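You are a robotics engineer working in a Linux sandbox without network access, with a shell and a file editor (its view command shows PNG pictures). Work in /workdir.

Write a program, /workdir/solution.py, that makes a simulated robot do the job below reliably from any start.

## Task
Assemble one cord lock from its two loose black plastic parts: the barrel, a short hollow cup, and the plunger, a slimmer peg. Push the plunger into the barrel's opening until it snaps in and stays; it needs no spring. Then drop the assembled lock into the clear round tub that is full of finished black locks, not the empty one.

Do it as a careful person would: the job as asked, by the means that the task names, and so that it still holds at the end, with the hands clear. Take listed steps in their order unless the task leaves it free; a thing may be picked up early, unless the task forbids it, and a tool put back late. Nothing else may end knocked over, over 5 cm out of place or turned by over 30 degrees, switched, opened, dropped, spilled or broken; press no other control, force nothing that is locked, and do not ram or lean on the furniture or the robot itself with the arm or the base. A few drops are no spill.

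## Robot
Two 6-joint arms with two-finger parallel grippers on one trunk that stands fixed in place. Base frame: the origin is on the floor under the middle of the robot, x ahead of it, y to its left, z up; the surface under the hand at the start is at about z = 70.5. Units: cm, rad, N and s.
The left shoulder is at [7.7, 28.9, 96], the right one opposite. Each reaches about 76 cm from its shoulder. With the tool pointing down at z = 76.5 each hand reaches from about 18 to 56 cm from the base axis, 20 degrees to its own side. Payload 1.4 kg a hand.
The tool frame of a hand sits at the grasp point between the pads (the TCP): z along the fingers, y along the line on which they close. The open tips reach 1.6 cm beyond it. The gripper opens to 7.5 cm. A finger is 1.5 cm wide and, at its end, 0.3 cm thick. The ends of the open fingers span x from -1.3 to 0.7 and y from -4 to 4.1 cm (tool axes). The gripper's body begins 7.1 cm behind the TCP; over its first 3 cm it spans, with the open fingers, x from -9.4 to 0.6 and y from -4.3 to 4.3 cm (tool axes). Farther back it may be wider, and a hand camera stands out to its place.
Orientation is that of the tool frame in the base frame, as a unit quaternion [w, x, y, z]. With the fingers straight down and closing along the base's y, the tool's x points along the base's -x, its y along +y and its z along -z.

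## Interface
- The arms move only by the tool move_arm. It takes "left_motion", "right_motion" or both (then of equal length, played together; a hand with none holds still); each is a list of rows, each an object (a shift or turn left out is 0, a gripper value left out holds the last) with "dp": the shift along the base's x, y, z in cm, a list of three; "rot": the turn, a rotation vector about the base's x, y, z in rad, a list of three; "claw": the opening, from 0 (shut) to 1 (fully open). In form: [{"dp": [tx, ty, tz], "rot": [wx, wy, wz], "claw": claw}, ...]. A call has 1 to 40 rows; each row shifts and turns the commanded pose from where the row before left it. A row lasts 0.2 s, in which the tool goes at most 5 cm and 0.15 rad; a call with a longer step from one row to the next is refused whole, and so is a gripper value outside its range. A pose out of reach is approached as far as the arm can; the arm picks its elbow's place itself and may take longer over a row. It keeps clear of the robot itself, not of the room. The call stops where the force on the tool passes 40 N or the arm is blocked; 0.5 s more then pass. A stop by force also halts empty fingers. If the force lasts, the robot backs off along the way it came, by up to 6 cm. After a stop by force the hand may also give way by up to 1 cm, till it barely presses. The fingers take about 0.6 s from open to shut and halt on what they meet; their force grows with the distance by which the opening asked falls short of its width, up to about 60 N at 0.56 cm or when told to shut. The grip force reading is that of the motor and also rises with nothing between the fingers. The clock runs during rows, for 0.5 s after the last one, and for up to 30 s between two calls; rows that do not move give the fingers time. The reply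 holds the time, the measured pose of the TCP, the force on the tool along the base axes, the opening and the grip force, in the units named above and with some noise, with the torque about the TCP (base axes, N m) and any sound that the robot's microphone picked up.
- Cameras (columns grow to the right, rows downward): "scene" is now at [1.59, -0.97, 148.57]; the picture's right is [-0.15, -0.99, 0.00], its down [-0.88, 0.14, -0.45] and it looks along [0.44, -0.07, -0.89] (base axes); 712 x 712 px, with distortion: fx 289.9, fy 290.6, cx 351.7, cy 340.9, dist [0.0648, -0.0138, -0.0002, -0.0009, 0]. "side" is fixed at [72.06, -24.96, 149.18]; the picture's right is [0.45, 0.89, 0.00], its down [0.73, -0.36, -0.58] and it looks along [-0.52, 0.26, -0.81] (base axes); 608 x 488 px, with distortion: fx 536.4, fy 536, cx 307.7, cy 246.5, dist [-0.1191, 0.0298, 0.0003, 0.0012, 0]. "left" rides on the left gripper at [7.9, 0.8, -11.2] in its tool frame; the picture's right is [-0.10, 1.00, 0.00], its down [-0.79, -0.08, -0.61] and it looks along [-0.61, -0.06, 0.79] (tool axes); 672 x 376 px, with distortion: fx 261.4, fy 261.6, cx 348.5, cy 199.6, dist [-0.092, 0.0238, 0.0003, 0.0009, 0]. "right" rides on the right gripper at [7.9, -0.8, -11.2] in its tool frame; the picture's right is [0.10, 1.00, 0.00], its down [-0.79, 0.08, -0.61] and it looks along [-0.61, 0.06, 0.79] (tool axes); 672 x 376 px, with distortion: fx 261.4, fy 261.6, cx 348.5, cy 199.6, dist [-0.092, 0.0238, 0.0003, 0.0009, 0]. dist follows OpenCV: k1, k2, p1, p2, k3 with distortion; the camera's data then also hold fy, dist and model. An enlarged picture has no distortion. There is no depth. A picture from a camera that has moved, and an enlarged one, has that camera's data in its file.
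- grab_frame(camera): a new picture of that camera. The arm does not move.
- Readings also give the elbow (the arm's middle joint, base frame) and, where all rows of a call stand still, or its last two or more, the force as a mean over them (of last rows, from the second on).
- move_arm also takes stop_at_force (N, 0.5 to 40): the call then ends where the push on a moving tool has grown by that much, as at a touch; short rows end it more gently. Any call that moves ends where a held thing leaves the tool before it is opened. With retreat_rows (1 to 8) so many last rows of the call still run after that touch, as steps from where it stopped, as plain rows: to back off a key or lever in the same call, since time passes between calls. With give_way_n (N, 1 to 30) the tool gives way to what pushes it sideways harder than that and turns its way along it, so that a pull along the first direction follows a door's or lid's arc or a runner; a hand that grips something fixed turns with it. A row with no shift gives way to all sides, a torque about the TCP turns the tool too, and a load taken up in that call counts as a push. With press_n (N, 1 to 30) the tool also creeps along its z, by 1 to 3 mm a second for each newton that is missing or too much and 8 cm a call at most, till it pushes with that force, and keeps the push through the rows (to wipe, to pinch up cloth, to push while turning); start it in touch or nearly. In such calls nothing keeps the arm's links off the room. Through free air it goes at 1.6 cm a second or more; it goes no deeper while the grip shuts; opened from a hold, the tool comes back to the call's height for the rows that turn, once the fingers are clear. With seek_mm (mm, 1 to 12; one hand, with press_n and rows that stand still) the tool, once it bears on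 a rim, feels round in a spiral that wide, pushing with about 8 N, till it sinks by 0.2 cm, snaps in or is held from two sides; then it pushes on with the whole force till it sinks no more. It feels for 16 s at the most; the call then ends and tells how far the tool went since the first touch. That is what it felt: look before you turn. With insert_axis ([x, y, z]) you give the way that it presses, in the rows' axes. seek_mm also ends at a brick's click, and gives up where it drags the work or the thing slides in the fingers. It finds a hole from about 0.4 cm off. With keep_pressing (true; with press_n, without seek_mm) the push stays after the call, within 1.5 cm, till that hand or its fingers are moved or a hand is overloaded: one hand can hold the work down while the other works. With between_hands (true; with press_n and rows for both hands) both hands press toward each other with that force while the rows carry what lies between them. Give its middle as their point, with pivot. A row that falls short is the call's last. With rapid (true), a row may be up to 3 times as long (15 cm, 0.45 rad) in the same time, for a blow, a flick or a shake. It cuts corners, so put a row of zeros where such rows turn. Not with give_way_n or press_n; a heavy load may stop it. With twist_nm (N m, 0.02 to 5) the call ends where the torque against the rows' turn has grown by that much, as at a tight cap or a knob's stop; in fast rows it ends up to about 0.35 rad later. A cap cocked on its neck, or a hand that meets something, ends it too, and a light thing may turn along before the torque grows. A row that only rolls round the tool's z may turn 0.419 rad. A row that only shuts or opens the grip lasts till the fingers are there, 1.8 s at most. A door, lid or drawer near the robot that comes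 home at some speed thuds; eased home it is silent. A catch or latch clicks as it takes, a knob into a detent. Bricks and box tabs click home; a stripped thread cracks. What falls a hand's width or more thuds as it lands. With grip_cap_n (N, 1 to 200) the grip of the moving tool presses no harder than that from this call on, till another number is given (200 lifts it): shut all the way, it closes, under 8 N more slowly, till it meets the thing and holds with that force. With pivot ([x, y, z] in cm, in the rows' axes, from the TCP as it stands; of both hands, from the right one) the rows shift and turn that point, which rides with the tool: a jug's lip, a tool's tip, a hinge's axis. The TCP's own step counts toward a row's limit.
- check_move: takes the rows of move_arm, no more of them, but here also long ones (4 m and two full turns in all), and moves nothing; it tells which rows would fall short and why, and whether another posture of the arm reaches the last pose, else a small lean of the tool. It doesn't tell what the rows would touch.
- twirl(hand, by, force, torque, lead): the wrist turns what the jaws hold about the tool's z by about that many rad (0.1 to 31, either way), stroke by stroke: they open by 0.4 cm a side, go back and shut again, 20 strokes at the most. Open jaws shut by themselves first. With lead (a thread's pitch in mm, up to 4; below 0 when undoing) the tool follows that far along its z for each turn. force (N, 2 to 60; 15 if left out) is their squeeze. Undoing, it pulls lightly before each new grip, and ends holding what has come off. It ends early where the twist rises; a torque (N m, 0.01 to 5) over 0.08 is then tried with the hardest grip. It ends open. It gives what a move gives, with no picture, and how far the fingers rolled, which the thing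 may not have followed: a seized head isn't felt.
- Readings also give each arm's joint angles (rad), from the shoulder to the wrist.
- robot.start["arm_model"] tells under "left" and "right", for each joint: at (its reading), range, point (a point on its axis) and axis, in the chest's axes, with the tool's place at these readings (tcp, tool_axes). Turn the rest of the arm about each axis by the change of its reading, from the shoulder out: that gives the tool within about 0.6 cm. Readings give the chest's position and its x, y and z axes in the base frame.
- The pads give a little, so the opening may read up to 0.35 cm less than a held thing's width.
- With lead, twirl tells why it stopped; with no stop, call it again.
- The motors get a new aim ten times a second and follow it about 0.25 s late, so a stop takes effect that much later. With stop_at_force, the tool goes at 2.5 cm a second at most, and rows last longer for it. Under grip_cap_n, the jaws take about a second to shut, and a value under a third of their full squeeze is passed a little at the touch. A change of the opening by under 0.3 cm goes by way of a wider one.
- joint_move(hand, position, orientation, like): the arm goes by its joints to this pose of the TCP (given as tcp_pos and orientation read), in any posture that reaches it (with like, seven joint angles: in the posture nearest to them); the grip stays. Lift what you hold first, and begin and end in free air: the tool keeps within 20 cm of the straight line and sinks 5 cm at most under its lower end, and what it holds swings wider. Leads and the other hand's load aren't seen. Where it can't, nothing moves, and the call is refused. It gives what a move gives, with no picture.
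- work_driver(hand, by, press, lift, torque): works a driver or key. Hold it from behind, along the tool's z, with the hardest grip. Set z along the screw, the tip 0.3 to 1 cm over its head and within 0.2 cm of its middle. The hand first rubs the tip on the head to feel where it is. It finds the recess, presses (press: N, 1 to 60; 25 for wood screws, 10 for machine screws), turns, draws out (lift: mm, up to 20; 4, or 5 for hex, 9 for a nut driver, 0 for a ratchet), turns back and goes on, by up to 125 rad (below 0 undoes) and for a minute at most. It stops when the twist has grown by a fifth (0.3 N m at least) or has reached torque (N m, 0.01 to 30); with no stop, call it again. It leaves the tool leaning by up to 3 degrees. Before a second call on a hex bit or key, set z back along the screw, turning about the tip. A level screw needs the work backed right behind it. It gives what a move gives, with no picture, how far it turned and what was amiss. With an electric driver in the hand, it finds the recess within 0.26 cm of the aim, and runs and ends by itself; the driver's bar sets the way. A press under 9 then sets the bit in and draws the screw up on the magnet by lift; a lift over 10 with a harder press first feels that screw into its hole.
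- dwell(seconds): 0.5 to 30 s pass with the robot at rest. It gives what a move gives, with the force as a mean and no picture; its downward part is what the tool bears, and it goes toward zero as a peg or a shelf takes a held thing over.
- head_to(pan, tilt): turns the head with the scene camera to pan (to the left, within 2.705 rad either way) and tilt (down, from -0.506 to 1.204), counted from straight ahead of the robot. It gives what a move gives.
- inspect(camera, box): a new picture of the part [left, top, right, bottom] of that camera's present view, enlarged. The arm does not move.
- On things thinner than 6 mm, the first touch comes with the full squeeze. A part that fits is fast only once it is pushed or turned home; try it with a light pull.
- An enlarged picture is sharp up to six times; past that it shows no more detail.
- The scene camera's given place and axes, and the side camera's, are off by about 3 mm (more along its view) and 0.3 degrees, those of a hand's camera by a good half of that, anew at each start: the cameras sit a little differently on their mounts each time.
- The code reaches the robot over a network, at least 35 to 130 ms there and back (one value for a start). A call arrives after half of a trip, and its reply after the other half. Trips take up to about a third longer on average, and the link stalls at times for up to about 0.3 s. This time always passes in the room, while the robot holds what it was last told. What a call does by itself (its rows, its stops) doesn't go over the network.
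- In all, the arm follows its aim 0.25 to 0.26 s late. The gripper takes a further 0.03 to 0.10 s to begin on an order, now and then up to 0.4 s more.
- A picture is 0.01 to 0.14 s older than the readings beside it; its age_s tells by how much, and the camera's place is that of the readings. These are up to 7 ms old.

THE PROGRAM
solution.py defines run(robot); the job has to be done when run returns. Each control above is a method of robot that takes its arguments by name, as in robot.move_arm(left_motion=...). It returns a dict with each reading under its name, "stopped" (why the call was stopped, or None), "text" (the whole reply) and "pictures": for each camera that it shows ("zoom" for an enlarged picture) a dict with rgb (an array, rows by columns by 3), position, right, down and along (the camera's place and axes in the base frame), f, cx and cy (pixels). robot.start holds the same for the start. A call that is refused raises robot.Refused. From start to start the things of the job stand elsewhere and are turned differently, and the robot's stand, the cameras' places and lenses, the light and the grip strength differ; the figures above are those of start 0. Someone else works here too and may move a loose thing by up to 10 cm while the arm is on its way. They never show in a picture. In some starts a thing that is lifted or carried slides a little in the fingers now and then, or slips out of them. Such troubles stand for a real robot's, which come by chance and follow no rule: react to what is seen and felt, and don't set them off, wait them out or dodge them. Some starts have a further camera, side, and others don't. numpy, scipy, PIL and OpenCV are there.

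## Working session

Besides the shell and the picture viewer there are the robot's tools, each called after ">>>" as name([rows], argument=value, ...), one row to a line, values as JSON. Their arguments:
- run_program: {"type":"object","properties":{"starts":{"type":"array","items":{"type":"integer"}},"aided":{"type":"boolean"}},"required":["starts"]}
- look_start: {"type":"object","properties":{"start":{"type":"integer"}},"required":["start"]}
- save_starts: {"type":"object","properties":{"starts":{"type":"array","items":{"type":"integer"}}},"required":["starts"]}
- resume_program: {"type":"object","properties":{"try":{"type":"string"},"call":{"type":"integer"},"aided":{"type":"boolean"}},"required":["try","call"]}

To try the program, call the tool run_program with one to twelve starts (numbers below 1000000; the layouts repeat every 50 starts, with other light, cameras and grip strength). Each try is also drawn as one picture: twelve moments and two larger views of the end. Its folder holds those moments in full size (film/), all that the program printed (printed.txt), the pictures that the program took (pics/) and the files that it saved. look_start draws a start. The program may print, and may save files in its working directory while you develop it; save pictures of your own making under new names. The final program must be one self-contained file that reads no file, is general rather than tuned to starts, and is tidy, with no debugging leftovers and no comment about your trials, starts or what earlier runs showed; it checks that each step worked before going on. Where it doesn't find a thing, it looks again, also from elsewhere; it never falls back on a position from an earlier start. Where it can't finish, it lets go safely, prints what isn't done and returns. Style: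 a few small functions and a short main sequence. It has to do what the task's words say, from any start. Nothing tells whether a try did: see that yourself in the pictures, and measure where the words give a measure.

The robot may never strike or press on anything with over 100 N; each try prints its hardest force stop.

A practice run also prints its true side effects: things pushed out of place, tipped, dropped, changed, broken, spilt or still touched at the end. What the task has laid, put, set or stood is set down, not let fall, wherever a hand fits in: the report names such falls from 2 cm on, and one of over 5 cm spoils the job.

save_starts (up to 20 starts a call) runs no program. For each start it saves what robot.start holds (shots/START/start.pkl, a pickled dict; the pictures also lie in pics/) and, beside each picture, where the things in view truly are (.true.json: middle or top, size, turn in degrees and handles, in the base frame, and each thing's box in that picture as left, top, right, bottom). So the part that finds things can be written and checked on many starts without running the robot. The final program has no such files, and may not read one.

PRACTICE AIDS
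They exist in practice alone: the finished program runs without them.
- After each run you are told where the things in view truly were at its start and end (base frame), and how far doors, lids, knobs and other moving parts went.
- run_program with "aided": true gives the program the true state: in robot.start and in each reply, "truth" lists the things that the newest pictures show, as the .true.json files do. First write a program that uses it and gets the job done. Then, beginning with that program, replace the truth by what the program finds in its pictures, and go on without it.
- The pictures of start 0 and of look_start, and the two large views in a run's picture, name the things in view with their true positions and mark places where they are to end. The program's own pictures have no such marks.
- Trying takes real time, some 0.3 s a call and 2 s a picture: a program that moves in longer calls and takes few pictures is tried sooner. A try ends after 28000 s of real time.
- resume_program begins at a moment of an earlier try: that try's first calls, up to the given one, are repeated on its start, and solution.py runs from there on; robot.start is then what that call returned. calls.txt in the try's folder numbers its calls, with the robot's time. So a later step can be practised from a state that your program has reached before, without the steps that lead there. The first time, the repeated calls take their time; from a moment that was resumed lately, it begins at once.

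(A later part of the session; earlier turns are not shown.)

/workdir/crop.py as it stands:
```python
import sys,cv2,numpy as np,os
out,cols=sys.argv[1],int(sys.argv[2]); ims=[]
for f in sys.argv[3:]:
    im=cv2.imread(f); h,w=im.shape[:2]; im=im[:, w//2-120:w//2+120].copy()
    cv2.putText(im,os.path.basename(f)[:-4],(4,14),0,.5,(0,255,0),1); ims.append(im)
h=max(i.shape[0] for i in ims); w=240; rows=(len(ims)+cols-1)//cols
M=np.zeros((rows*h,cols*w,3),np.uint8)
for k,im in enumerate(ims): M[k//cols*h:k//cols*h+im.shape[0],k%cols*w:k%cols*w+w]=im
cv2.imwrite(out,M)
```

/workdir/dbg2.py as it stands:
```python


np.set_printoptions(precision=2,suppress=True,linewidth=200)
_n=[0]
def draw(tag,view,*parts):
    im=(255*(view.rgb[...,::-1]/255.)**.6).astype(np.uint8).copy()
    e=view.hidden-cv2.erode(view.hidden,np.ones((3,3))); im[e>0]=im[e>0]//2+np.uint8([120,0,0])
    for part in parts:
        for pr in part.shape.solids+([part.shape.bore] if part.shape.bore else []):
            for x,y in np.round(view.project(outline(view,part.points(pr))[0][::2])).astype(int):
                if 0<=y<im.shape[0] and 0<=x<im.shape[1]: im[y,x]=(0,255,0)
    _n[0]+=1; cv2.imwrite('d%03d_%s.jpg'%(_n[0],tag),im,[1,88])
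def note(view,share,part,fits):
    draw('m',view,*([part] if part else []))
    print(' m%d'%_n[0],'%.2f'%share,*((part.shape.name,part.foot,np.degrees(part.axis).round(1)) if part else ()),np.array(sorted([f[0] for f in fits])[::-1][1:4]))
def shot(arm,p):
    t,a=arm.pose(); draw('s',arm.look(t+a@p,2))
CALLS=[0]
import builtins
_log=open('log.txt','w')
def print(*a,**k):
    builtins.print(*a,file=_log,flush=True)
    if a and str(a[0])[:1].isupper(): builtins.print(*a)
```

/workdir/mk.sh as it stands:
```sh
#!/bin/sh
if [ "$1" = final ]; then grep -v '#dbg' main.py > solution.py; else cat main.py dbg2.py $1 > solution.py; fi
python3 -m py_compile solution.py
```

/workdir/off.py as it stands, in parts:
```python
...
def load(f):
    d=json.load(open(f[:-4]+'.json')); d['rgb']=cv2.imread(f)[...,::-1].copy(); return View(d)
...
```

>>> resume_program(try="029_start136", call=104, aided=true)

```text
start 136: the program ran to its end; ended at 98 s after 26 calls; force stops 0; side effects: spilled 3 ml or g; barrel is still touched; plunger is still touched; something was spilt; picture: runs/034_start136/film.png
truly, at the start (base frame, cm): lock barrel middle [44.3, 20.6, 71.2], turned -40.0 degrees; tub of cord locks middle [43.2, -5.5, 73.8], turned -81.0 degrees; bag of springs middle [40.4, -35.2, 71.7]; empty clear tub middle [61.2, -10.5, 73.8], turned -90.0 degrees; lock plunger middle [59.5, 5.0, 71.2], turned -90.0 degrees; kitchen scale tare button middle [61.9, -34.0, 72.4], slid to -0.0 (shut 0.0, open 0.2)
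truly, at the end (base frame, cm): lock barrel middle [43.3, -6.8, 79.3], turned 114.0 degrees; tub of cord locks middle [43.2, -5.5, 73.8], turned -81.0 degrees; lock plunger middle [43.8, -6.7, 78.7], turned 150.0 degrees; empty clear tub middle [61.2, -10.5, 73.8], turned -90.0 degrees; lock spring coils middle [56.9, 11.2, 70.7], slid to 0.0 (shut 0.0, open 0.7); bag of springs middle [40.4, -35.2, 71.7]; kitchen scale tare button middle [61.9, -34.0, 72.4], slid to -0.0 (shut 0.0, open 0.2); tally count key middle [45.6, -57.7, 72.6], slid to -0.0 (shut 0.0, open 0.2); kitchen scale middle [70.5, -28.5, 71.4], turned -90.0 degrees; tally counter middle [47.0, -58.5, 71.5], turned -90.0 degrees
truly, parts that move: kitchen scale tare button slides from 0 (shut) to 2 (open) mm: -0 at the start, -0 to -0 on the way, -0 at the end; lock spring coils slides from 0 (shut) to 7 (open) mm: 0 at the start, 0 to 0 on the way, 0 at the end; tally count key slides from 0 (shut) to 2 (open) mm: -0 at the start, -0 to -0 on the way, -0 at the end; tally reset key slides from 0 (shut) to 2 (open) mm: -0 at the start, -0 to -0 on the way, -0 at the end
T 00 None [([42.6, -6.0, 76.7], 0)]
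T 96.6 None
T 01 None [([40.2, -3.8, 82.6], 17)]
T 02 None [([40.1, -3.8, 82.6], 16)]
T 03 None [([40.1, -3.8, 82.6], 16)]
T 04 None [([40.1, -3.8, 82.6], 14)]
T 05 None [([40.0, -3.7, 82.5], 13)]
T 06 None [([40.0, -3.7, 82.5], 13)]
T 07 None [([40.0, -3.6, 82.5], 12)]
T 08 None [([39.9, -3.5, 82.5], 13)]
T 09 None [([39.9, -3.4, 82.4], 17)]
T 10 None [([40.0, -3.2, 82.4], 21)]
T 11 None [([40.0, -3.3, 82.6], 30)]
T 12 None [([39.8, -3.7, 83.2], 45)]
T 13 None [([40.0, -4.1, 83.6], 46)]
T 14 None [([40.4, -4.7, 84.1], 48)]
T 15 None [([41.3, -5.4, 84.8], 65)]
T 16 None [([42.3, -6.0, 83.8], 96)]
T 17 None [([43.1, -6.5, 80.6], 134)]
T 18 None [([43.3, -6.8, 79.3], 140)]
T 19 None [([43.3, -6.8, 79.3], 140)]
T 20 None [([43.3, -6.8, 79.3], 140)]
T 21 None [([43.3, -6.8, 79.3], 140)]
T 22 None [([43.3, -6.8, 79.3], 140)]
T 23 None [([43.3, -6.8, 79.3], 140)]
T [('lock barrel', [43.3, -6.8, 79.3]), ('tub of cord locks', [43.2, -5.5, 73.8]), ('lock plunger', [43.8, -6.7, 78.7]), ('empty clear tub', [61.2, -10.5, 73.8]), ('kitchen scale tare button', [61.9, -34.0, 72.4]), ('tally count key', [45.6, -57.7, 72.6]), ('kitchen scale', [70.5, -28.5, 71.4]), ('tally counter', [47.0, -58.5, 71.5])]
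```

View /workdir/runs/034_start136/film.png

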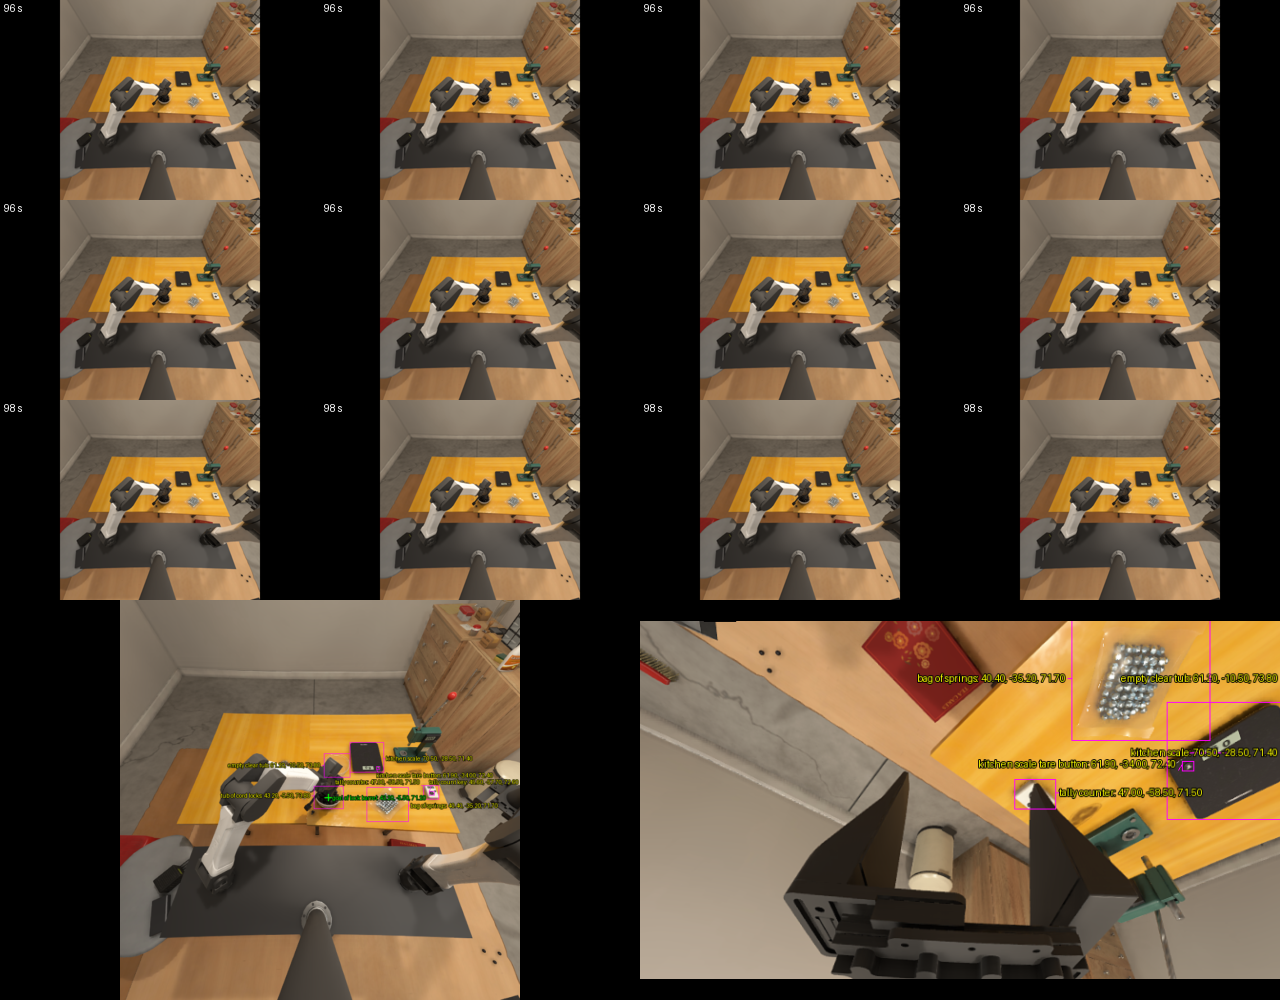

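```bash
cd /workdir && cat > heap.py <<'EOF'
import sys,glob,json,cv2,numpy as np,re
ims=[]
for d in sys.argv[1:]:
    z=[f for f in sorted(glob.glob(d+'/pics/*_zoom.json')) if json.load(open(f))['position'][2]>140]
    tub=[float(x) for x in re.findall(r'-?\d+\.\d*',[l for l in open(d+'/log.txt') if l.startswith('tubs again')][0].split('] ')[-1])]
    pair=[]
    for f in (z[0],z[-1]):
        j=json.load(open(f)); im=cv2.imread(f[:-4]+'png')
        v=np.array([tub[0],tub[1],74.5])-j['position']; u=[v@j[k] for k in('right','down','along')]
        x,y=int(u[0]/u[2]*j['f']+j['cx']),int(u[1]/u[2]*j['f']+j['cy'])
        c=im[y-70:y+70,x-70:x+70]; pair.append(cv2.resize((255*(c/255.)**.5).astype(np.uint8),None,fx=2,fy=2,interpolation=cv2.INTER_CUBIC))
    cv2.putText(pair[0],d.split('/')[-1],(4,14),0,.5,(0,255,0),1)
    ims.append(np.vstack(pair))
cv2.imwrite('v/a.png',np.hstack(ims))
EOF
python3 heap.py runs/029_start136 runs/029_start135 runs/029_start134 runs/029_start133 runs/029_start137
```

```text
(no output)
```

View /workdir/v/a.png

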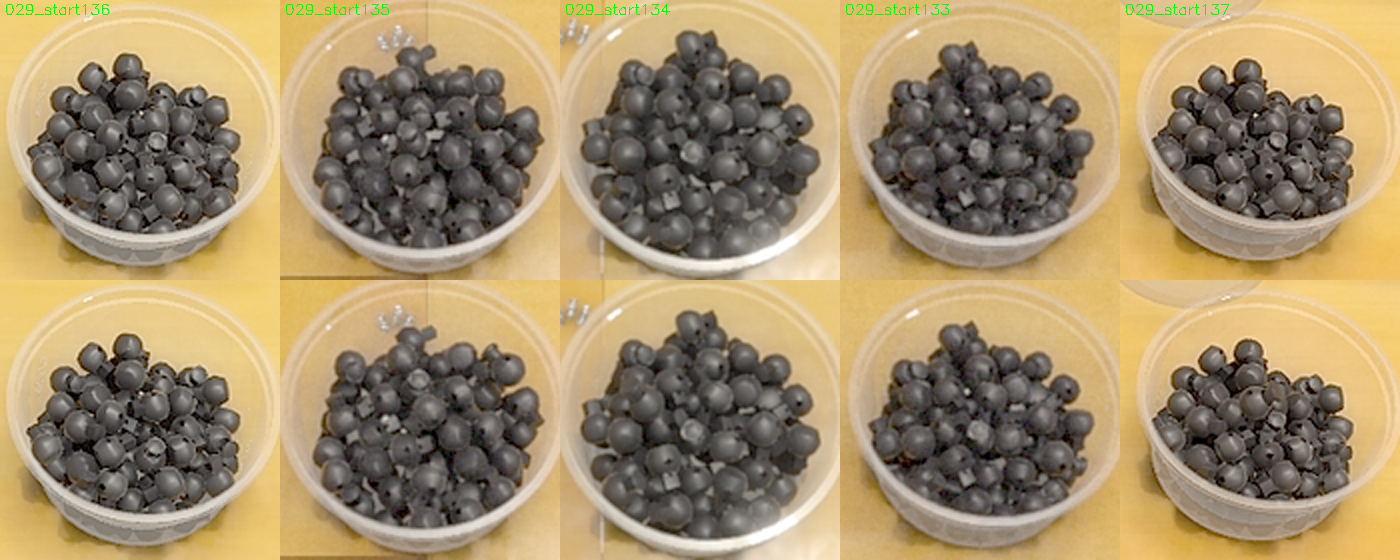

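```bash
cd /workdir && python3 heap.py runs/029_start110 runs/029_start111 runs/029_start132 runs/029_start139 runs/029_start555504 runs/029_start70001; for d in runs/029_*; do echo $d $(grep -E "^release|^tubs again" $d/log.txt | sed 's/tubs again .*)\]//' | cut -c1-50); done; R=runs/029_start; python3 crop.py v/b.png 6 ${R}135/d*_s.jpg ${R}136/d*_s.jpg ${R}133/d*_s.jpg ${R}134/d*_s.jpg ${R}137/d*_s.jpg ${R}139/d*_s.jpg
```

```text
runs/029_start110 [ 36.75 -10.5 77.1 ] release [ 36.76 -10.66 77.8 ] 71.60041514638743
runs/029_start111 [ 37.5 -16.35 77.1 ] release [ 37.65 -16.26 76.18] 69.93972868199545
runs/029_start132 [ 43.2 -19.8 77.1] release [ 43.28 -20.09 77.96] 71.43289925977669
runs/029_start133 [ 41.1 -10.05 77.1 ] release [ 41.36 -10.18 75.66] 69.30387835567166
runs/029_start134 [30.75 -4.5 77.1 ] release [30.6 -4.75 77.26] 71.33945581486672
runs/029_start135 [36. 0.3 77.1] release [35.91 0.23 76.67] 70.64318800362646
runs/029_start136 [42.75 -5.25 77.1 ] release [43.19 -5.51 75.94] 69.36578778252398
runs/029_start137 [ 50.25 -18. 77.1 ] release [ 50.33 -18.15 77.78] 71.57514829412335
runs/029_start138
runs/029_start139 [ 37.5 -12.45 77.1 ] release [ 37.51 -12.55 75.33] 69.31931643407307
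runs/029_start555504 [ 30.75 -12.6 77.1 ] release [ 30.85 -12.69 77.1 ] 70.75549303345605
runs/029_start70001 [ 41.55 -20.1 77.1 ] release [ 41.86 -20.44 78.09] 71.52893952439105
```

View /workdir/v/a.png

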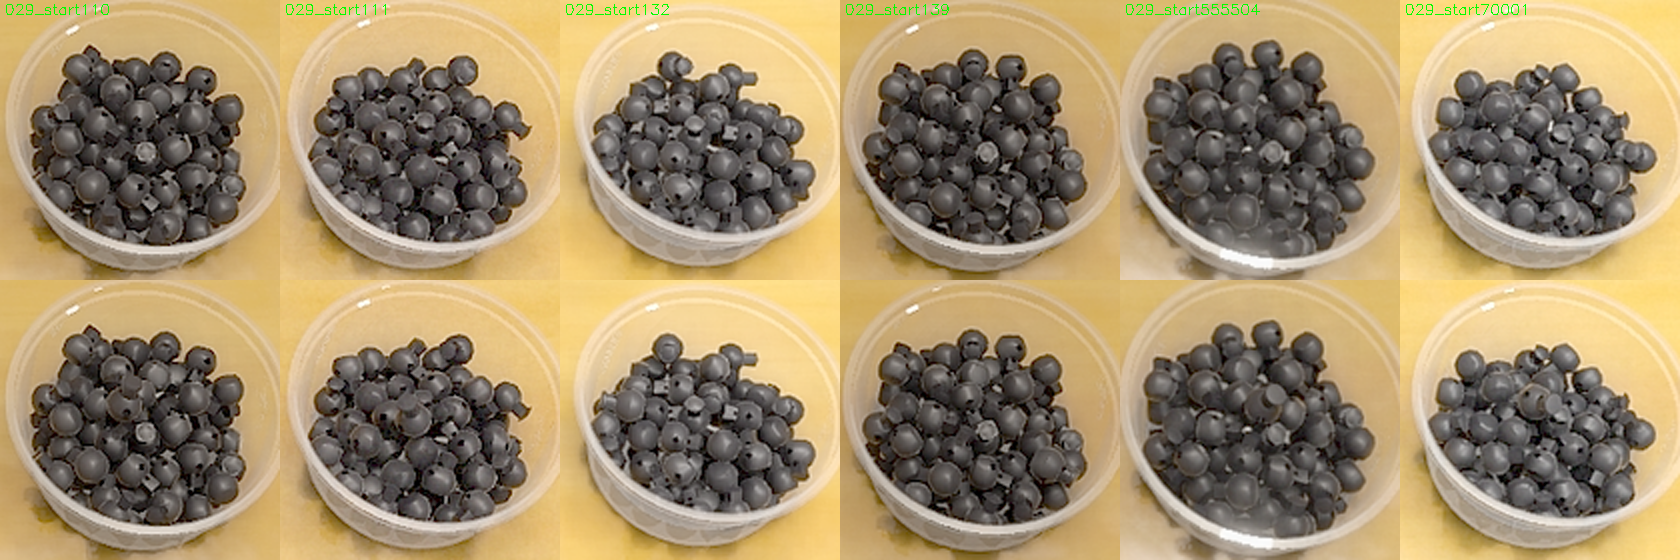

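```bash
cd /workdir && cat > e_x.py <<'EOF'
def tr(r):
    return [(t.get('centre'),t.get('tilt')) for t in r.get('truth',[]) if t['name'] in ('lock barrel',)]
def run(robot):
    def pic(tag):
        r=robot.inspect(camera='left',box=[100,0,600,300]); cv2.imwrite('r_%s.jpg'%tag,(255*(r['pictures']['zoom']['rgb'][...,::-1]/255.)**.5).astype(np.uint8)); print('T',tag,tr(r))
    robot.move_arm(left_motion=[{'dp':[0,0,1]}]*4+[{'dp':[-.3,2,0]}]*11+[{'dp':[0,0,-1]}]*8+[{'dp':[0,0,0]}]*2)
    pic('00')
    r=robot.move_arm(left_motion=[{'claw':0.93/7.5+0.15}]); print('T',r['time_s'],r.get('heard'))
    for k in range(1,3):
        pic('%02d'%k)
EOF
./mk.sh e_x.py
```

```text
(no output)
```

>>> resume_program(try="029_start136", call=104, aided=true)

```text
start 136: the program ran to its end; ended at 102 s after 5 calls; force stops 0; side effects: none; picture: runs/035_start136/film.png
truly, at the start (base frame, cm): lock barrel middle [44.3, 20.6, 71.2], turned -40.0 degrees; tub of cord locks middle [43.2, -5.5, 73.8], turned -81.0 degrees; bag of springs middle [40.4, -35.2, 71.7]; empty clear tub middle [61.2, -10.5, 73.8], turned -90.0 degrees; lock plunger middle [59.5, 5.0, 71.2], turned -90.0 degrees; kitchen scale tare button middle [61.9, -34.0, 72.4], slid to -0.0 (shut 0.0, open 0.2)
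truly, at the end (base frame, cm): lock barrel middle [39.6, 16.5, 71.2], turned -70.0 degrees; tub of cord locks middle [43.2, -5.5, 73.8], turned -81.0 degrees; lock plunger middle [39.6, 16.5, 72.1], turned -110.0 degrees; lock spring middle [47.2, 20.3, 70.7], turned 110.0 degrees; lock spring coils middle [47.7, 20.4, 70.7], slid to 0.0 (shut 0.0, open 0.7); lock spring coils middle [42.9, 7.3, 70.7], slid to 0.0 (shut 0.0, open 0.7); lock spring middle [43.4, 7.5, 70.7], turned -77.0 degrees; lock spring coils middle [42.9, 6.1, 70.7], slid to 0.0 (shut 0.0, open 0.7); lock spring middle [43.4, 5.9, 70.7], turned -108.0 degrees; lock spring middle [49.8, 26.0, 70.7], turned 44.0 degrees; lock spring coils middle [50.1, 25.6, 70.7], slid to 0.0 (shut 0.0, open 0.7); lock spring coils middle [50.0, 26.8, 70.7], slid to 0.0 (shut 0.0, open 0.7); lock spring middle [50.4, 26.5, 70.7], turned -123.0 degrees; lock spring middle [53.1, 23.1, 70.7], turned 161.0 degrees; lock spring coils middle [53.3, 23.5, 70.7], slid to 0.0 (shut 0.0, open 0.7); lock spring coils middle [53.9, 22.7, 70.7], slid to 0.0 (shut 0.0, open 0.7)
truly, parts that move: kitchen scale tare button slides from 0 (shut) to 2 (open) mm: -0 at the start, -0 to -0 on the way, -0 at the end; lock spring coils slides from 0 (shut) to 7 (open) mm: 0 at the start, 0 to 0 on the way, 0 at the end; tally count key slides from 0 (shut) to 2 (open) mm: -0 at the start, -0 to -0 on the way, -0 at the end; tally reset key slides from 0 (shut) to 2 (open) mm: -0 at the start, -0 to -0 on the way, -0 at the end
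T 00 [([39.6, 16.5, 72.4], 2)]
T 102.2 None
T 01 [([39.6, 16.5, 71.2], 0)]
T 02 [([39.6, 16.5, 71.2], 0)]
```

```bash
cd /workdir && cat > e_x.py <<'EOF'
import json
def tr(r):
    return [(t.get('centre'),t.get('tilt')) for t in r.get('truth',[]) if t['name'] in ('lock barrel',)]
def run(robot):
    todo=json.load(open('/workdir/todo.json')); d=todo.pop(0); json.dump(todo,open('/workdir/todo.json','w'))
    def pic(tag):
        r=robot.inspect(camera='left',box=[200,20,480,177]); im=r['pictures']['zoom']['rgb'][...,::-1]; cv2.imwrite('r_%s.png'%tag,(255*(im/255.)**.5).astype(np.uint8)); return tr(r)
    robot.move_arm(left_motion=[{'dp':[d[0]/3,d[1]/3,.6]}]*3+[{'dp':[0,0,(d[2]-1.8)/6]}]*6+[{'dp':[0,0,0]}]*2)
    a=pic('0')
    r=robot.move_arm(left_motion=[{'claw':0.5}])
    b=pic('1'); robot.dwell(seconds=1.5); c=pic('2')
    print('T',d,a,b,c)
    robot.head_to(pan=2,tilt=-.4)
EOF
./mk.sh e_x.py; echo '[[0,0,0],[0,0,-0.7],[0.8,0,0],[0,0.9,0],[-0.8,0,0],[0,-0.9,0],[0,0,1.5],[0,0,3.5]]' > todo.json
```

```text
(no output)
```

>>> resume_program(try="029_start136", call=104, aided=true)

```text
start 136: the program ran to its end; ended at 104 s after 7 calls; force stops 0; side effects: spilled 3 ml or g; something was spilt; picture: runs/036_start136/film.png
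truly, at the start (base frame, cm): lock barrel middle [44.3, 20.6, 71.2], turned -40.0 degrees; tub of cord locks middle [43.2, -5.5, 73.8], turned -81.0 degrees; bag of springs middle [40.4, -35.2, 71.7]; empty clear tub middle [61.2, -10.5, 73.8], turned -90.0 degrees; lock plunger middle [59.5, 5.0, 71.2], turned -90.0 degrees; kitchen scale tare button middle [61.9, -34.0, 72.4], slid to -0.0 (shut 0.0, open 0.2)
truly, at the end (base frame, cm): lock barrel middle [53.4, -10.3, 71.2], turned -90.0 degrees; tub of cord locks middle [43.2, -5.5, 73.8], turned -81.0 degrees; lock plunger middle [53.4, -10.3, 72.1], turned -130.0 degrees; empty clear tub middle [61.2, -10.5, 73.8], turned -90.0 degrees; lock spring coils middle [56.9, 11.2, 70.7], slid to 0.0 (shut 0.0, open 0.7); bag of springs middle [40.4, -35.2, 71.7]; kitchen scale tare button middle [61.9, -34.0, 72.4], slid to -0.0 (shut 0.0, open 0.2); tally count key middle [45.6, -57.7, 72.6], slid to -0.0 (shut 0.0, open 0.2); kitchen scale middle [70.5, -28.5, 71.4], turned -90.0 degrees; tally counter middle [47.0, -58.5, 71.5], turned -90.0 degrees
truly, parts that move: kitchen scale tare button slides from 0 (shut) to 2 (open) mm: -0 at the start, -0 to -0 on the way, -0 at the end; lock spring coils slides from 0 (shut) to 7 (open) mm: 0 at the start, 0 to 0 on the way, 0 at the end; tally count key slides from 0 (shut) to 2 (open) mm: -0 at the start, -0 to -0 on the way, -0 at the end; tally reset key slides from 0 (shut) to 2 (open) mm: -0 at the start, -0 to -0 on the way, -0 at the end
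T [0, 0, 0] [([42.6, -5.9, 76.6], 0)] [([54.4, -9.0, 73.6], 5)] [([53.4, -10.3, 71.2], 0)]
```

>>> resume_program(try="029_start136", call=104, aided=true)

```text
start 136: the program ran to its end; ended at 104 s after 7 calls; force stops 0; side effects: spilled 3 ml or g; plunger is still touched; something was spilt; plunger does not stay where it was left; barrel does not stay where it was left; picture: runs/037_start136/film.png
truly, at the start (base frame, cm): lock barrel middle [44.3, 20.6, 71.2], turned -40.0 degrees; tub of cord locks middle [43.2, -5.5, 73.8], turned -81.0 degrees; bag of springs middle [40.4, -35.2, 71.7]; empty clear tub middle [61.2, -10.5, 73.8], turned -90.0 degrees; lock plunger middle [59.5, 5.0, 71.2], turned -90.0 degrees; kitchen scale tare button middle [61.9, -34.0, 72.4], slid to -0.0 (shut 0.0, open 0.2)
truly, at the end (base frame, cm): lock barrel middle [41.1, -5.3, 83.1], turned -83.0 degrees; tub of cord locks middle [43.2, -5.5, 73.8], turned -81.0 degrees; lock plunger middle [40.5, -4.9, 83.5], turned -112.0 degrees; empty clear tub middle [61.2, -10.5, 73.8], turned -90.0 degrees; lock spring coils middle [56.9, 11.2, 70.7], slid to 0.0 (shut 0.0, open 0.7); bag of springs middle [40.4, -35.2, 71.7]; kitchen scale tare button middle [61.9, -34.0, 72.4], slid to -0.0 (shut 0.0, open 0.2); tally count key middle [45.6, -57.7, 72.6], slid to -0.0 (shut 0.0, open 0.2); kitchen scale middle [70.5, -28.5, 71.4], turned -90.0 degrees; tally counter middle [47.0, -58.5, 71.5], turned -90.0 degrees
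truly, parts that move: kitchen scale tare button slides from 0 (shut) to 2 (open) mm: -0 at the start, -0 to -0 on the way, -0 at the end; lock spring coils slides from 0 (shut) to 7 (open) mm: 0 at the start, 0 to 0 on the way, 0 at the end; tally count key slides from 0 (shut) to 2 (open) mm: -0 at the start, -0 to -0 on the way, -0 at the end; tally reset key slides from 0 (shut) to 2 (open) mm: -0 at the start, -0 to -0 on the way, -0 at the end
T [0, 0, -0.7] [([42.6, -6.0, 75.9], 0)] [([40.8, -5.2, 82.9], 47)] [([41.1, -5.3, 83.1], 57)]
```

>>> resume_program(try="029_start136", call=104, aided=true)

```text
start 136: the program ran to its end; ended at 104 s after 7 calls; force stops 0; side effects: none; picture: runs/038_start136/film.png
truly, at the start (base frame, cm): lock barrel middle [44.3, 20.6, 71.2], turned -40.0 degrees; tub of cord locks middle [43.2, -5.5, 73.8], turned -81.0 degrees; bag of springs middle [40.4, -35.2, 71.7]; empty clear tub middle [61.2, -10.5, 73.8], turned -90.0 degrees; lock plunger middle [59.5, 5.0, 71.2], turned -90.0 degrees; kitchen scale tare button middle [61.9, -34.0, 72.4], slid to -0.0 (shut 0.0, open 0.2)
truly, at the end (base frame, cm): lock barrel middle [45.7, -3.5, 75.2], turned -45.0 degrees; tub of cord locks middle [43.2, -5.5, 73.8], turned -81.0 degrees; lock plunger middle [46.2, -3.2, 74.5], turned -10.0 degrees; empty clear tub middle [61.2, -10.5, 73.8], turned -90.0 degrees; lock spring coils middle [56.9, 11.2, 70.7], slid to 0.0 (shut 0.0, open 0.7); bag of springs middle [40.4, -35.2, 71.7]; kitchen scale tare button middle [61.9, -34.0, 72.4], slid to -0.0 (shut 0.0, open 0.2); tally count key middle [45.6, -57.7, 72.6], slid to -0.0 (shut 0.0, open 0.2); kitchen scale middle [70.5, -28.5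, 71.4], turned -90.0 degrees; tally counter middle [47.0, -58.5, 71.5], turned -90.0 degrees
truly, parts that move: kitchen scale tare button slides from 0 (shut) to 2 (open) mm: -0 at the start, -0 to -0 on the way, -0 at the end; lock spring coils slides from 0 (shut) to 7 (open) mm: 0 at the start, 0 to 0 on the way, 0 at the end; tally count key slides from 0 (shut) to 2 (open) mm: -0 at the start, -0 to -0 on the way, -0 at the end; tally reset key slides from 0 (shut) to 2 (open) mm: -0 at the start, -0 to -0 on the way, -0 at the end
T [0.8, 0, 0] [([43.2, -5.8, 76.4], 1)] [([45.6, -3.5, 75.2], 136)] [([45.7, -3.5, 75.2], 140)]
```

>>> resume_program(try="029_start136", call=104, aided=true)

```text
start 136: the program ran to its end; ended at 104 s after 7 calls; force stops 0; side effects: none; picture: runs/039_start136/film.png
truly, at the start (base frame, cm): lock barrel middle [44.3, 20.6, 71.2], turned -40.0 degrees; tub of cord locks middle [43.2, -5.5, 73.8], turned -81.0 degrees; bag of springs middle [40.4, -35.2, 71.7]; empty clear tub middle [61.2, -10.5, 73.8], turned -90.0 degrees; lock plunger middle [59.5, 5.0, 71.2], turned -90.0 degrees; kitchen scale tare button middle [61.9, -34.0, 72.4], slid to -0.0 (shut 0.0, open 0.2)
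truly, at the end (base frame, cm): lock barrel middle [43.0, -4.8, 75.6], turned -64.0 degrees; tub of cord locks middle [43.2, -5.5, 73.8], turned -81.0 degrees; lock plunger middle [43.1, -5.0, 76.4], turned -105.0 degrees; empty clear tub middle [61.2, -10.5, 73.8], turned -90.0 degrees; lock spring coils middle [56.9, 11.2, 70.7], slid to 0.0 (shut 0.0, open 0.7); bag of springs middle [40.4, -35.2, 71.7]; kitchen scale tare button middle [61.9, -34.0, 72.4], slid to -0.0 (shut 0.0, open 0.2); tally count key middle [45.6, -57.7, 72.6], slid to -0.0 (shut 0.0, open 0.2); kitchen scale middle [70.5, -28.5, 71.4], turned -90.0 degrees; tally counter middle [47.0, -58.5, 71.5], turned -90.0 degrees
truly, parts that move: kitchen scale tare button slides from 0 (shut) to 2 (open) mm: -0 at the start, -0 to -0 on the way, -0 at the end; lock spring coils slides from 0 (shut) to 7 (open) mm: 0 at the start, 0 to 0 on the way, 0 at the end; tally count key slides from 0 (shut) to 2 (open) mm: -0 at the start, -0 to -0 on the way, -0 at the end; tally reset key slides from 0 (shut) to 2 (open) mm: -0 at the start, -0 to -0 on the way, -0 at the end
T [0, 0.9, 0] [([42.5, -5.0, 76.6], 1)] [([43.0, -4.8, 75.6], 10)] [([43.0, -4.8, 75.6], 10)]
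```

>>> resume_program(try="029_start136", call=104, aided=true)

```text
start 136: the program ran to its end; ended at 104 s after 7 calls; force stops 0; side effects: none; picture: runs/040_start136/film.png
truly, at the start (base frame, cm): lock barrel middle [44.3, 20.6, 71.2], turned -40.0 degrees; tub of cord locks middle [43.2, -5.5, 73.8], turned -81.0 degrees; bag of springs middle [40.4, -35.2, 71.7]; empty clear tub middle [61.2, -10.5, 73.8], turned -90.0 degrees; lock plunger middle [59.5, 5.0, 71.2], turned -90.0 degrees; kitchen scale tare button middle [61.9, -34.0, 72.4], slid to -0.0 (shut 0.0, open 0.2)
truly, at the end (base frame, cm): lock barrel middle [41.7, -6.4, 75.5], turned -63.0 degrees; tub of cord locks middle [43.2, -5.5, 73.8], turned -81.0 degrees; lock plunger middle [41.4, -6.9, 76.1], turned -109.0 degrees; empty clear tub middle [61.2, -10.5, 73.8], turned -90.0 degrees; lock spring coils middle [56.9, 11.2, 70.7], slid to 0.0 (shut 0.0, open 0.7); bag of springs middle [40.4, -35.2, 71.7]; kitchen scale tare button middle [61.9, -34.0, 72.4], slid to -0.0 (shut 0.0, open 0.2); tally count key middle [45.6, -57.7, 72.6], slid to -0.0 (shut 0.0, open 0.2); kitchen scale middle [70.5, -28.5, 71.4], turned -90.0 degrees; tally counter middle [47.0, -58.5, 71.5], turned -90.0 degrees
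truly, parts that move: kitchen scale tare button slides from 0 (shut) to 2 (open) mm: -0 at the start, -0 to -0 on the way, -0 at the end; lock spring coils slides from 0 (shut) to 7 (open) mm: 0 at the start, 0 to 0 on the way, 0 at the end; tally count key slides from 0 (shut) to 2 (open) mm: -0 at the start, -0 to -0 on the way, -0 at the end; tally reset key slides from 0 (shut) to 2 (open) mm: -0 at the start, -0 to -0 on the way, -0 at the end
T [-0.8, 0, 0] [([41.9, -5.9, 76.6], 0)] [([41.6, -6.5, 75.5], 43)] [([41.7, -6.4, 75.5], 41)]
```

>>> resume_program(try="029_start136", call=104, aided=true)

```text
start 136: the program ran to its end; ended at 104 s after 7 calls; force stops 0; side effects: none; picture: runs/041_start136/film.png
truly, at the start (base frame, cm): lock barrel middle [44.3, 20.6, 71.2], turned -40.0 degrees; tub of cord locks middle [43.2, -5.5, 73.8], turned -81.0 degrees; bag of springs middle [40.4, -35.2, 71.7]; empty clear tub middle [61.2, -10.5, 73.8], turned -90.0 degrees; lock plunger middle [59.5, 5.0, 71.2], turned -90.0 degrees; kitchen scale tare button middle [61.9, -34.0, 72.4], slid to -0.0 (shut 0.0, open 0.2)
truly, at the end (base frame, cm): lock barrel middle [44.6, -9.5, 74.5], turned 117.0 degrees; tub of cord locks middle [43.2, -5.5, 73.8], turned -81.0 degrees; lock plunger middle [44.2, -10.0, 74.0], turned 142.0 degrees; empty clear tub middle [61.2, -10.5, 73.8], turned -90.0 degrees; lock spring coils middle [56.9, 11.2, 70.7], slid to 0.0 (shut 0.0, open 0.7); bag of springs middle [40.4, -35.2, 71.7]; kitchen scale tare button middle [61.9, -34.0, 72.4], slid to -0.0 (shut 0.0, open 0.2); tally count key middle [45.6, -57.7, 72.6], slid to -0.0 (shut 0.0, open 0.2); kitchen scale middle [70.5, -28.5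, 71.4], turned -90.0 degrees; tally counter middle [47.0, -58.5, 71.5], turned -90.0 degrees
truly, parts that move: kitchen scale tare button slides from 0 (shut) to 2 (open) mm: -0 at the start, -0 to -0 on the way, -0 at the end; lock spring coils slides from 0 (shut) to 7 (open) mm: 0 at the start, 0 to 0 on the way, 0 at the end; tally count key slides from 0 (shut) to 2 (open) mm: -0 at the start, -0 to -0 on the way, -0 at the end; tally reset key slides from 0 (shut) to 2 (open) mm: -0 at the start, -0 to -0 on the way, -0 at the end
T [0, -0.9, 0] [([42.5, -6.6, 76.5], 1)] [([44.8, -10.0, 74.6], 133)] [([44.7, -9.7, 74.6], 130)]
```

>>> resume_program(try="029_start136", call=104, aided=true)

```text
start 136: the program ran to its end; ended at 104 s after 7 calls; force stops 0; side effects: none; picture: runs/042_start136/film.png
truly, at the start (base frame, cm): lock barrel middle [44.3, 20.6, 71.2], turned -40.0 degrees; tub of cord locks middle [43.2, -5.5, 73.8], turned -81.0 degrees; bag of springs middle [40.4, -35.2, 71.7]; empty clear tub middle [61.2, -10.5, 73.8], turned -90.0 degrees; lock plunger middle [59.5, 5.0, 71.2], turned -90.0 degrees; kitchen scale tare button middle [61.9, -34.0, 72.4], slid to -0.0 (shut 0.0, open 0.2)
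truly, at the end (base frame, cm): lock barrel middle [41.2, -5.2, 75.5], turned -85.0 degrees; tub of cord locks middle [43.2, -5.5, 73.8], turned -81.0 degrees; lock plunger middle [40.6, -5.0, 76.0], turned -110.0 degrees; empty clear tub middle [61.2, -10.5, 73.8], turned -90.0 degrees; lock spring coils middle [56.9, 11.2, 70.7], slid to 0.0 (shut 0.0, open 0.7); bag of springs middle [40.4, -35.2, 71.7]; kitchen scale tare button middle [61.9, -34.0, 72.4], slid to -0.0 (shut 0.0, open 0.2); tally count key middle [45.6, -57.7, 72.6], slid to -0.0 (shut 0.0, open 0.2); kitchen scale middle [70.5, -28.5, 71.4], turned -90.0 degrees; tally counter middle [47.0, -58.5, 71.5], turned -90.0 degrees
truly, parts that move: kitchen scale tare button slides from 0 (shut) to 2 (open) mm: -0 at the start, -0 to -0 on the way, -0 at the end; lock spring coils slides from 0 (shut) to 7 (open) mm: 0 at the start, 0 to 0 on the way, 0 at the end; tally count key slides from 0 (shut) to 2 (open) mm: -0 at the start, -0 to -0 on the way, -0 at the end; tally reset key slides from 0 (shut) to 2 (open) mm: -0 at the start, -0 to -0 on the way, -0 at the end
T [0, 0, 1.5] [([42.0, -5.4, 76.6], 2)] [([41.8, -5.1, 75.6], 32)] [([41.6, -5.1, 75.6], 39)]
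```

>>> resume_program(try="029_start136", call=104, aided=true)

```text
start 136: the program ran to its end; ended at 104 s after 7 calls; force stops 0; side effects: none; picture: runs/043_start136/film.png
truly, at the start (base frame, cm): lock barrel middle [44.3, 20.6, 71.2], turned -40.0 degrees; tub of cord locks middle [43.2, -5.5, 73.8], turned -81.0 degrees; bag of springs middle [40.4, -35.2, 71.7]; empty clear tub middle [61.2, -10.5, 73.8], turned -90.0 degrees; lock plunger middle [59.5, 5.0, 71.2], turned -90.0 degrees; kitchen scale tare button middle [61.9, -34.0, 72.4], slid to -0.0 (shut 0.0, open 0.2)
truly, at the end (base frame, cm): lock barrel middle [42.7, -4.7, 75.5], turned -37.0 degrees; tub of cord locks middle [43.2, -5.5, 73.8], turned -81.0 degrees; lock plunger middle [42.4, -4.6, 76.2], turned -78.0 degrees; empty clear tub middle [61.2, -10.5, 73.8], turned -90.0 degrees; lock spring coils middle [56.9, 11.2, 70.7], slid to 0.0 (shut 0.0, open 0.7); bag of springs middle [40.4, -35.2, 71.7]; tally count key middle [45.6, -57.7, 72.6], slid to -0.0 (shut 0.0, open 0.2); kitchen scale tare button middle [61.9, -34.0, 72.4], slid to -0.0 (shut 0.0, open 0.2); tally counter middle [47.0, -58.5, 71.5], turned -90.0 degrees; kitchen scale middle [70.5, -28.5, 71.4], turned -90.0 degrees
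truly, parts that move: kitchen scale tare button slides from 0 (shut) to 2 (open) mm: -0 at the start, -0 to -0 on the way, -0 at the end; lock spring coils slides from 0 (shut) to 7 (open) mm: 0 at the start, 0 to 0 on the way, 0 at the end; tally count key slides from 0 (shut) to 2 (open) mm: -0 at the start, -0 to -0 on the way, -0 at the end; tally reset key slides from 0 (shut) to 2 (open) mm: -0 at the start, -0 to -0 on the way, -0 at the end
T [0, 0, 3.5] [([42.0, -5.4, 78.3], 2)] [([42.5, -4.4, 75.7], 35)] [([42.5, -4.5, 75.6], 30)]
```

```bash
cd /workdir && cat > hd.py <<'EOF'
import sys,cv2,numpy as np
rows=[]
for r in sys.argv[1:]:
    import glob
    d=glob.glob('runs/%s_*'%r)[0]
    a,b=[cv2.imread('%s/r_%d.png'%(d,k))[:300,100:570] for k in (0,2)]
    df=np.clip(cv2.absdiff(cv2.blur(a,(3,3)),cv2.blur(b,(3,3))).astype(int)*6,0,255).astype(np.uint8)
    cv2.putText(a,r,(4,14),0,.5,(0,0,255),1)
    rows.append(np.hstack([a,b,df]))
cv2.imwrite('v/a.png',np.vstack(rows))
EOF
python3 hd.py 037 038 039 041
```

```text
(no output)
```

View /workdir/v/a.png

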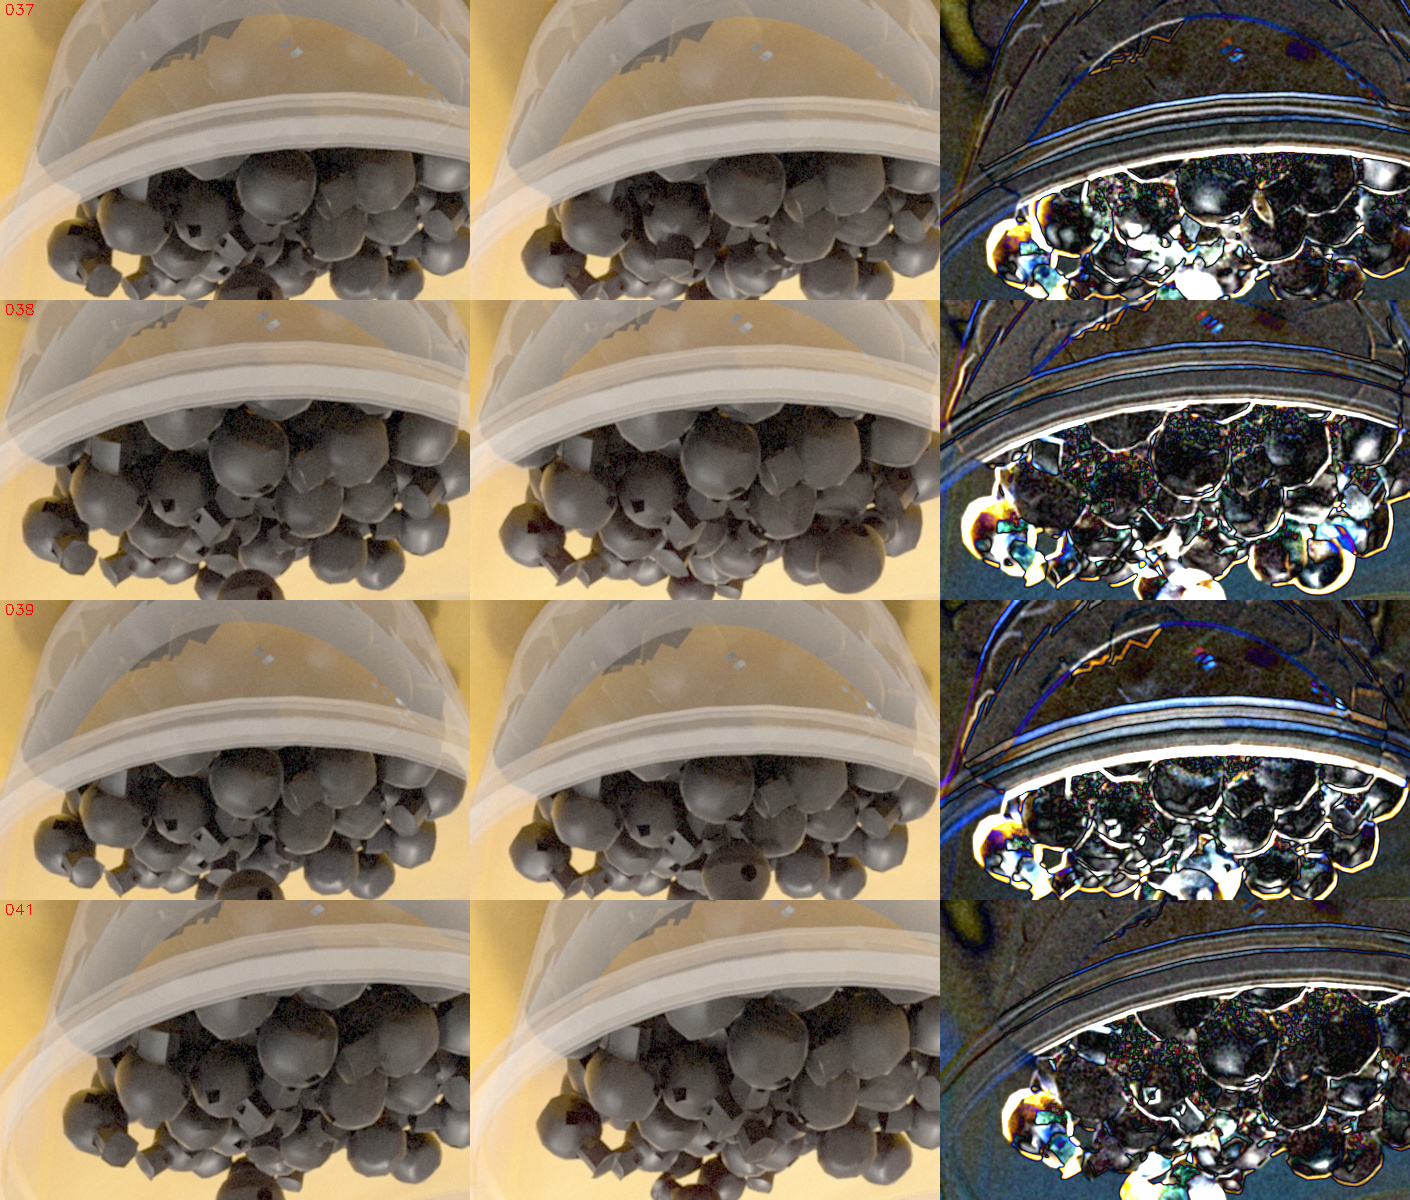

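```bash
cd /workdir && cat > e_x.py <<'EOF'
import json
def tr(r):
    return [(t.get('centre'),t.get('tilt')) for t in r.get('truth',[]) if t['name'] in ('lock barrel',)][0]
def run(robot):
    todo=json.load(open('/workdir/todo.json')); d=todo.pop(0); json.dump(todo,open('/workdir/todo.json','w'))
    def pic(tag):
        r=robot.inspect(camera='left',box=[200,20,480,177]); im=r['pictures']['zoom']['rgb'][...,::-1]; cv2.imwrite('r_%s.png'%tag,(255*(im/255.)**.5).astype(np.uint8))
        return tr(robot.grab_frame(camera='left'))
    r=robot.move_arm(left_motion=[{'dp':[0,0,1]}]*3)
    axes=Rotation.from_quat(np.roll(r['left_orientation'],-1)).as_matrix()
    robot.move_arm(left_motion=[{'rot':(axes[:,2]*d[3]/12+axes[:,1]*d[4]/12).tolist()}]*12,pivot=(axes@[1.3,0,2.2]).tolist())
    goal=np.array(d[:3]); robot.move_arm(left_motion=[{'dp':[0,0,-.5]}]*3+[{'dp':[0,0,0]}])
    for k in range(6):
        e=goal-pic('0')[0]
        if np.abs(e).max()<.11: break
        if k<2: e[2]+=.5
        robot.move_arm(left_motion=[{'dp':[e[0]/3,e[1]/3,.7]}]*3+[{'dp':[0,0,(e[2]-2.1)/5]}]*5+[{'dp':[0,0,0]}])
    a=pic('0')
    r=robot.move_arm(left_motion=[{'claw':0.5}])
    robot.dwell(seconds=1.5); c=pic('2')
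    print('T',d,a,c)
    robot.head_to(pan=2,tilt=-.4)
EOF
./mk.sh e_x.py; echo '[[42.6,-6.0,76.3,0.9,0],[42.6,-6.0,76.3,-0.9,0],[42.6,-6.0,76.3,0,0.4]]' > todo.json
```

```text
(no output)
```

>>> resume_program(try="029_start136", call=104, aided=true)

```text
start 136: the program ran to its end; ended at 114 s after 21 calls; force stops 0; side effects: none; picture: runs/044_start136/film.png
truly, at the start (base frame, cm): lock barrel middle [44.3, 20.6, 71.2], turned -40.0 degrees; tub of cord locks middle [43.2, -5.5, 73.8], turned -81.0 degrees; bag of springs middle [40.4, -35.2, 71.7]; empty clear tub middle [61.2, -10.5, 73.8], turned -90.0 degrees; lock plunger middle [59.5, 5.0, 71.2], turned -90.0 degrees; kitchen scale tare button middle [61.9, -34.0, 72.4], slid to -0.0 (shut 0.0, open 0.2)
truly, at the end (base frame, cm): lock barrel middle [42.2, -6.6, 75.7], turned -99.0 degrees; tub of cord locks middle [43.2, -5.5, 73.8], turned -81.0 degrees; lock plunger middle [41.6, -6.8, 76.2], turned -150.0 degrees; empty clear tub middle [61.2, -10.5, 73.8], turned -90.0 degrees; bag of springs middle [40.4, -35.2, 71.7]; kitchen scale tare button middle [61.9, -34.0, 72.4], slid to -0.0 (shut 0.0, open 0.2); kitchen scale middle [70.5, -28.5, 71.4], turned -90.0 degrees; tally counter middle [47.0, -58.5, 71.5], turned -90.0 degrees
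truly, parts that move: kitchen scale tare button slides from 0 (shut) to 2 (open) mm: -0 at the start, -0 to -0 on the way, -0 at the end; lock spring coils slides from 0 (shut) to 7 (open) mm: 0 at the start, 0 to 0 on the way, 0 at the end; tally count key slides from 0 (shut) to 2 (open) mm: -0 at the start, -0 to -0 on the way, -0 at the end; tally reset key slides from 0 (shut) to 2 (open) mm: -0 at the start, -0 to -0 on the way, -0 at the end
T [42.6, -6.0, 76.3, 0.9, 0] ([42.6, -6.0, 76.2], 29) ([42.2, -6.6, 75.7], 52)
```

>>> resume_program(try="029_start136", call=104, aided=true)

```text
start 136: the program ran to its end; ended at 114 s after 21 calls; force stops 0; side effects: none; picture: runs/045_start136/film.png
truly, at the start (base frame, cm): lock barrel middle [44.3, 20.6, 71.2], turned -40.0 degrees; tub of cord locks middle [43.2, -5.5, 73.8], turned -81.0 degrees; bag of springs middle [40.4, -35.2, 71.7]; empty clear tub middle [61.2, -10.5, 73.8], turned -90.0 degrees; lock plunger middle [59.5, 5.0, 71.2], turned -90.0 degrees; kitchen scale tare button middle [61.9, -34.0, 72.4], slid to -0.0 (shut 0.0, open 0.2)
truly, at the end (base frame, cm): lock barrel middle [43.4, -5.4, 75.4], turned 4.0 degrees; tub of cord locks middle [43.2, -5.5, 73.8], turned -81.0 degrees; lock plunger middle [43.4, -4.6, 75.5], turned -2.0 degrees; lock spring middle [43.4, 5.9, 70.7], turned -108.0 degrees; lock spring coils middle [42.9, 6.1, 70.7], slid to 0.0 (shut 0.0, open 0.7); lock spring middle [43.8, 6.6, 70.7], turned -103.0 degrees; lock spring coils middle [43.3, 6.7, 70.7], slid to 0.0 (shut 0.0, open 0.7); lock spring coils middle [42.9, 7.3, 70.7], slid to 0.0 (shut 0.0, open 0.7); lock spring middle [43.4, 7.5, 70.7], turned -77.0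 degrees; empty clear tub middle [61.2, -10.5, 73.8], turned -90.0 degrees; lock spring coils middle [55.6, 15.6, 70.7], slid to 0.0 (shut 0.0, open 0.7); lock spring coils middle [53.9, 22.7, 70.7], slid to 0.0 (shut 0.0, open 0.7); lock spring middle [53.1, 23.1, 70.7], turned 161.0 degrees; lock spring middle [54.4, 22.7, 70.7], turned -100.0 degrees; lock spring middle [55.5, 22.2, 70.7], turned -162.0 degrees; bag of springs middle [40.4, -35.2, 71.7]
truly, parts that move: kitchen scale tare button slides from 0 (shut) to 2 (open) mm: -0 at the start, -0 to -0 on the way, -0 at the end; lock spring coils slides from 0 (shut) to 7 (open) mm: 0 at the start, 0 to 0 on the way, 0 at the end; tally count key slides from 0 (shut) to 2 (open) mm: -0 at the start, -0 to -0 on the way, -0 at the end; tally reset key slides from 0 (shut) to 2 (open) mm: -0 at the start, -0 to -0 on the way, -0 at the end
T [42.6, -6.0, 76.3, -0.9, 0] ([42.7, -6.0, 76.4], 28) ([43.4, -5.4, 75.4], 85)
```

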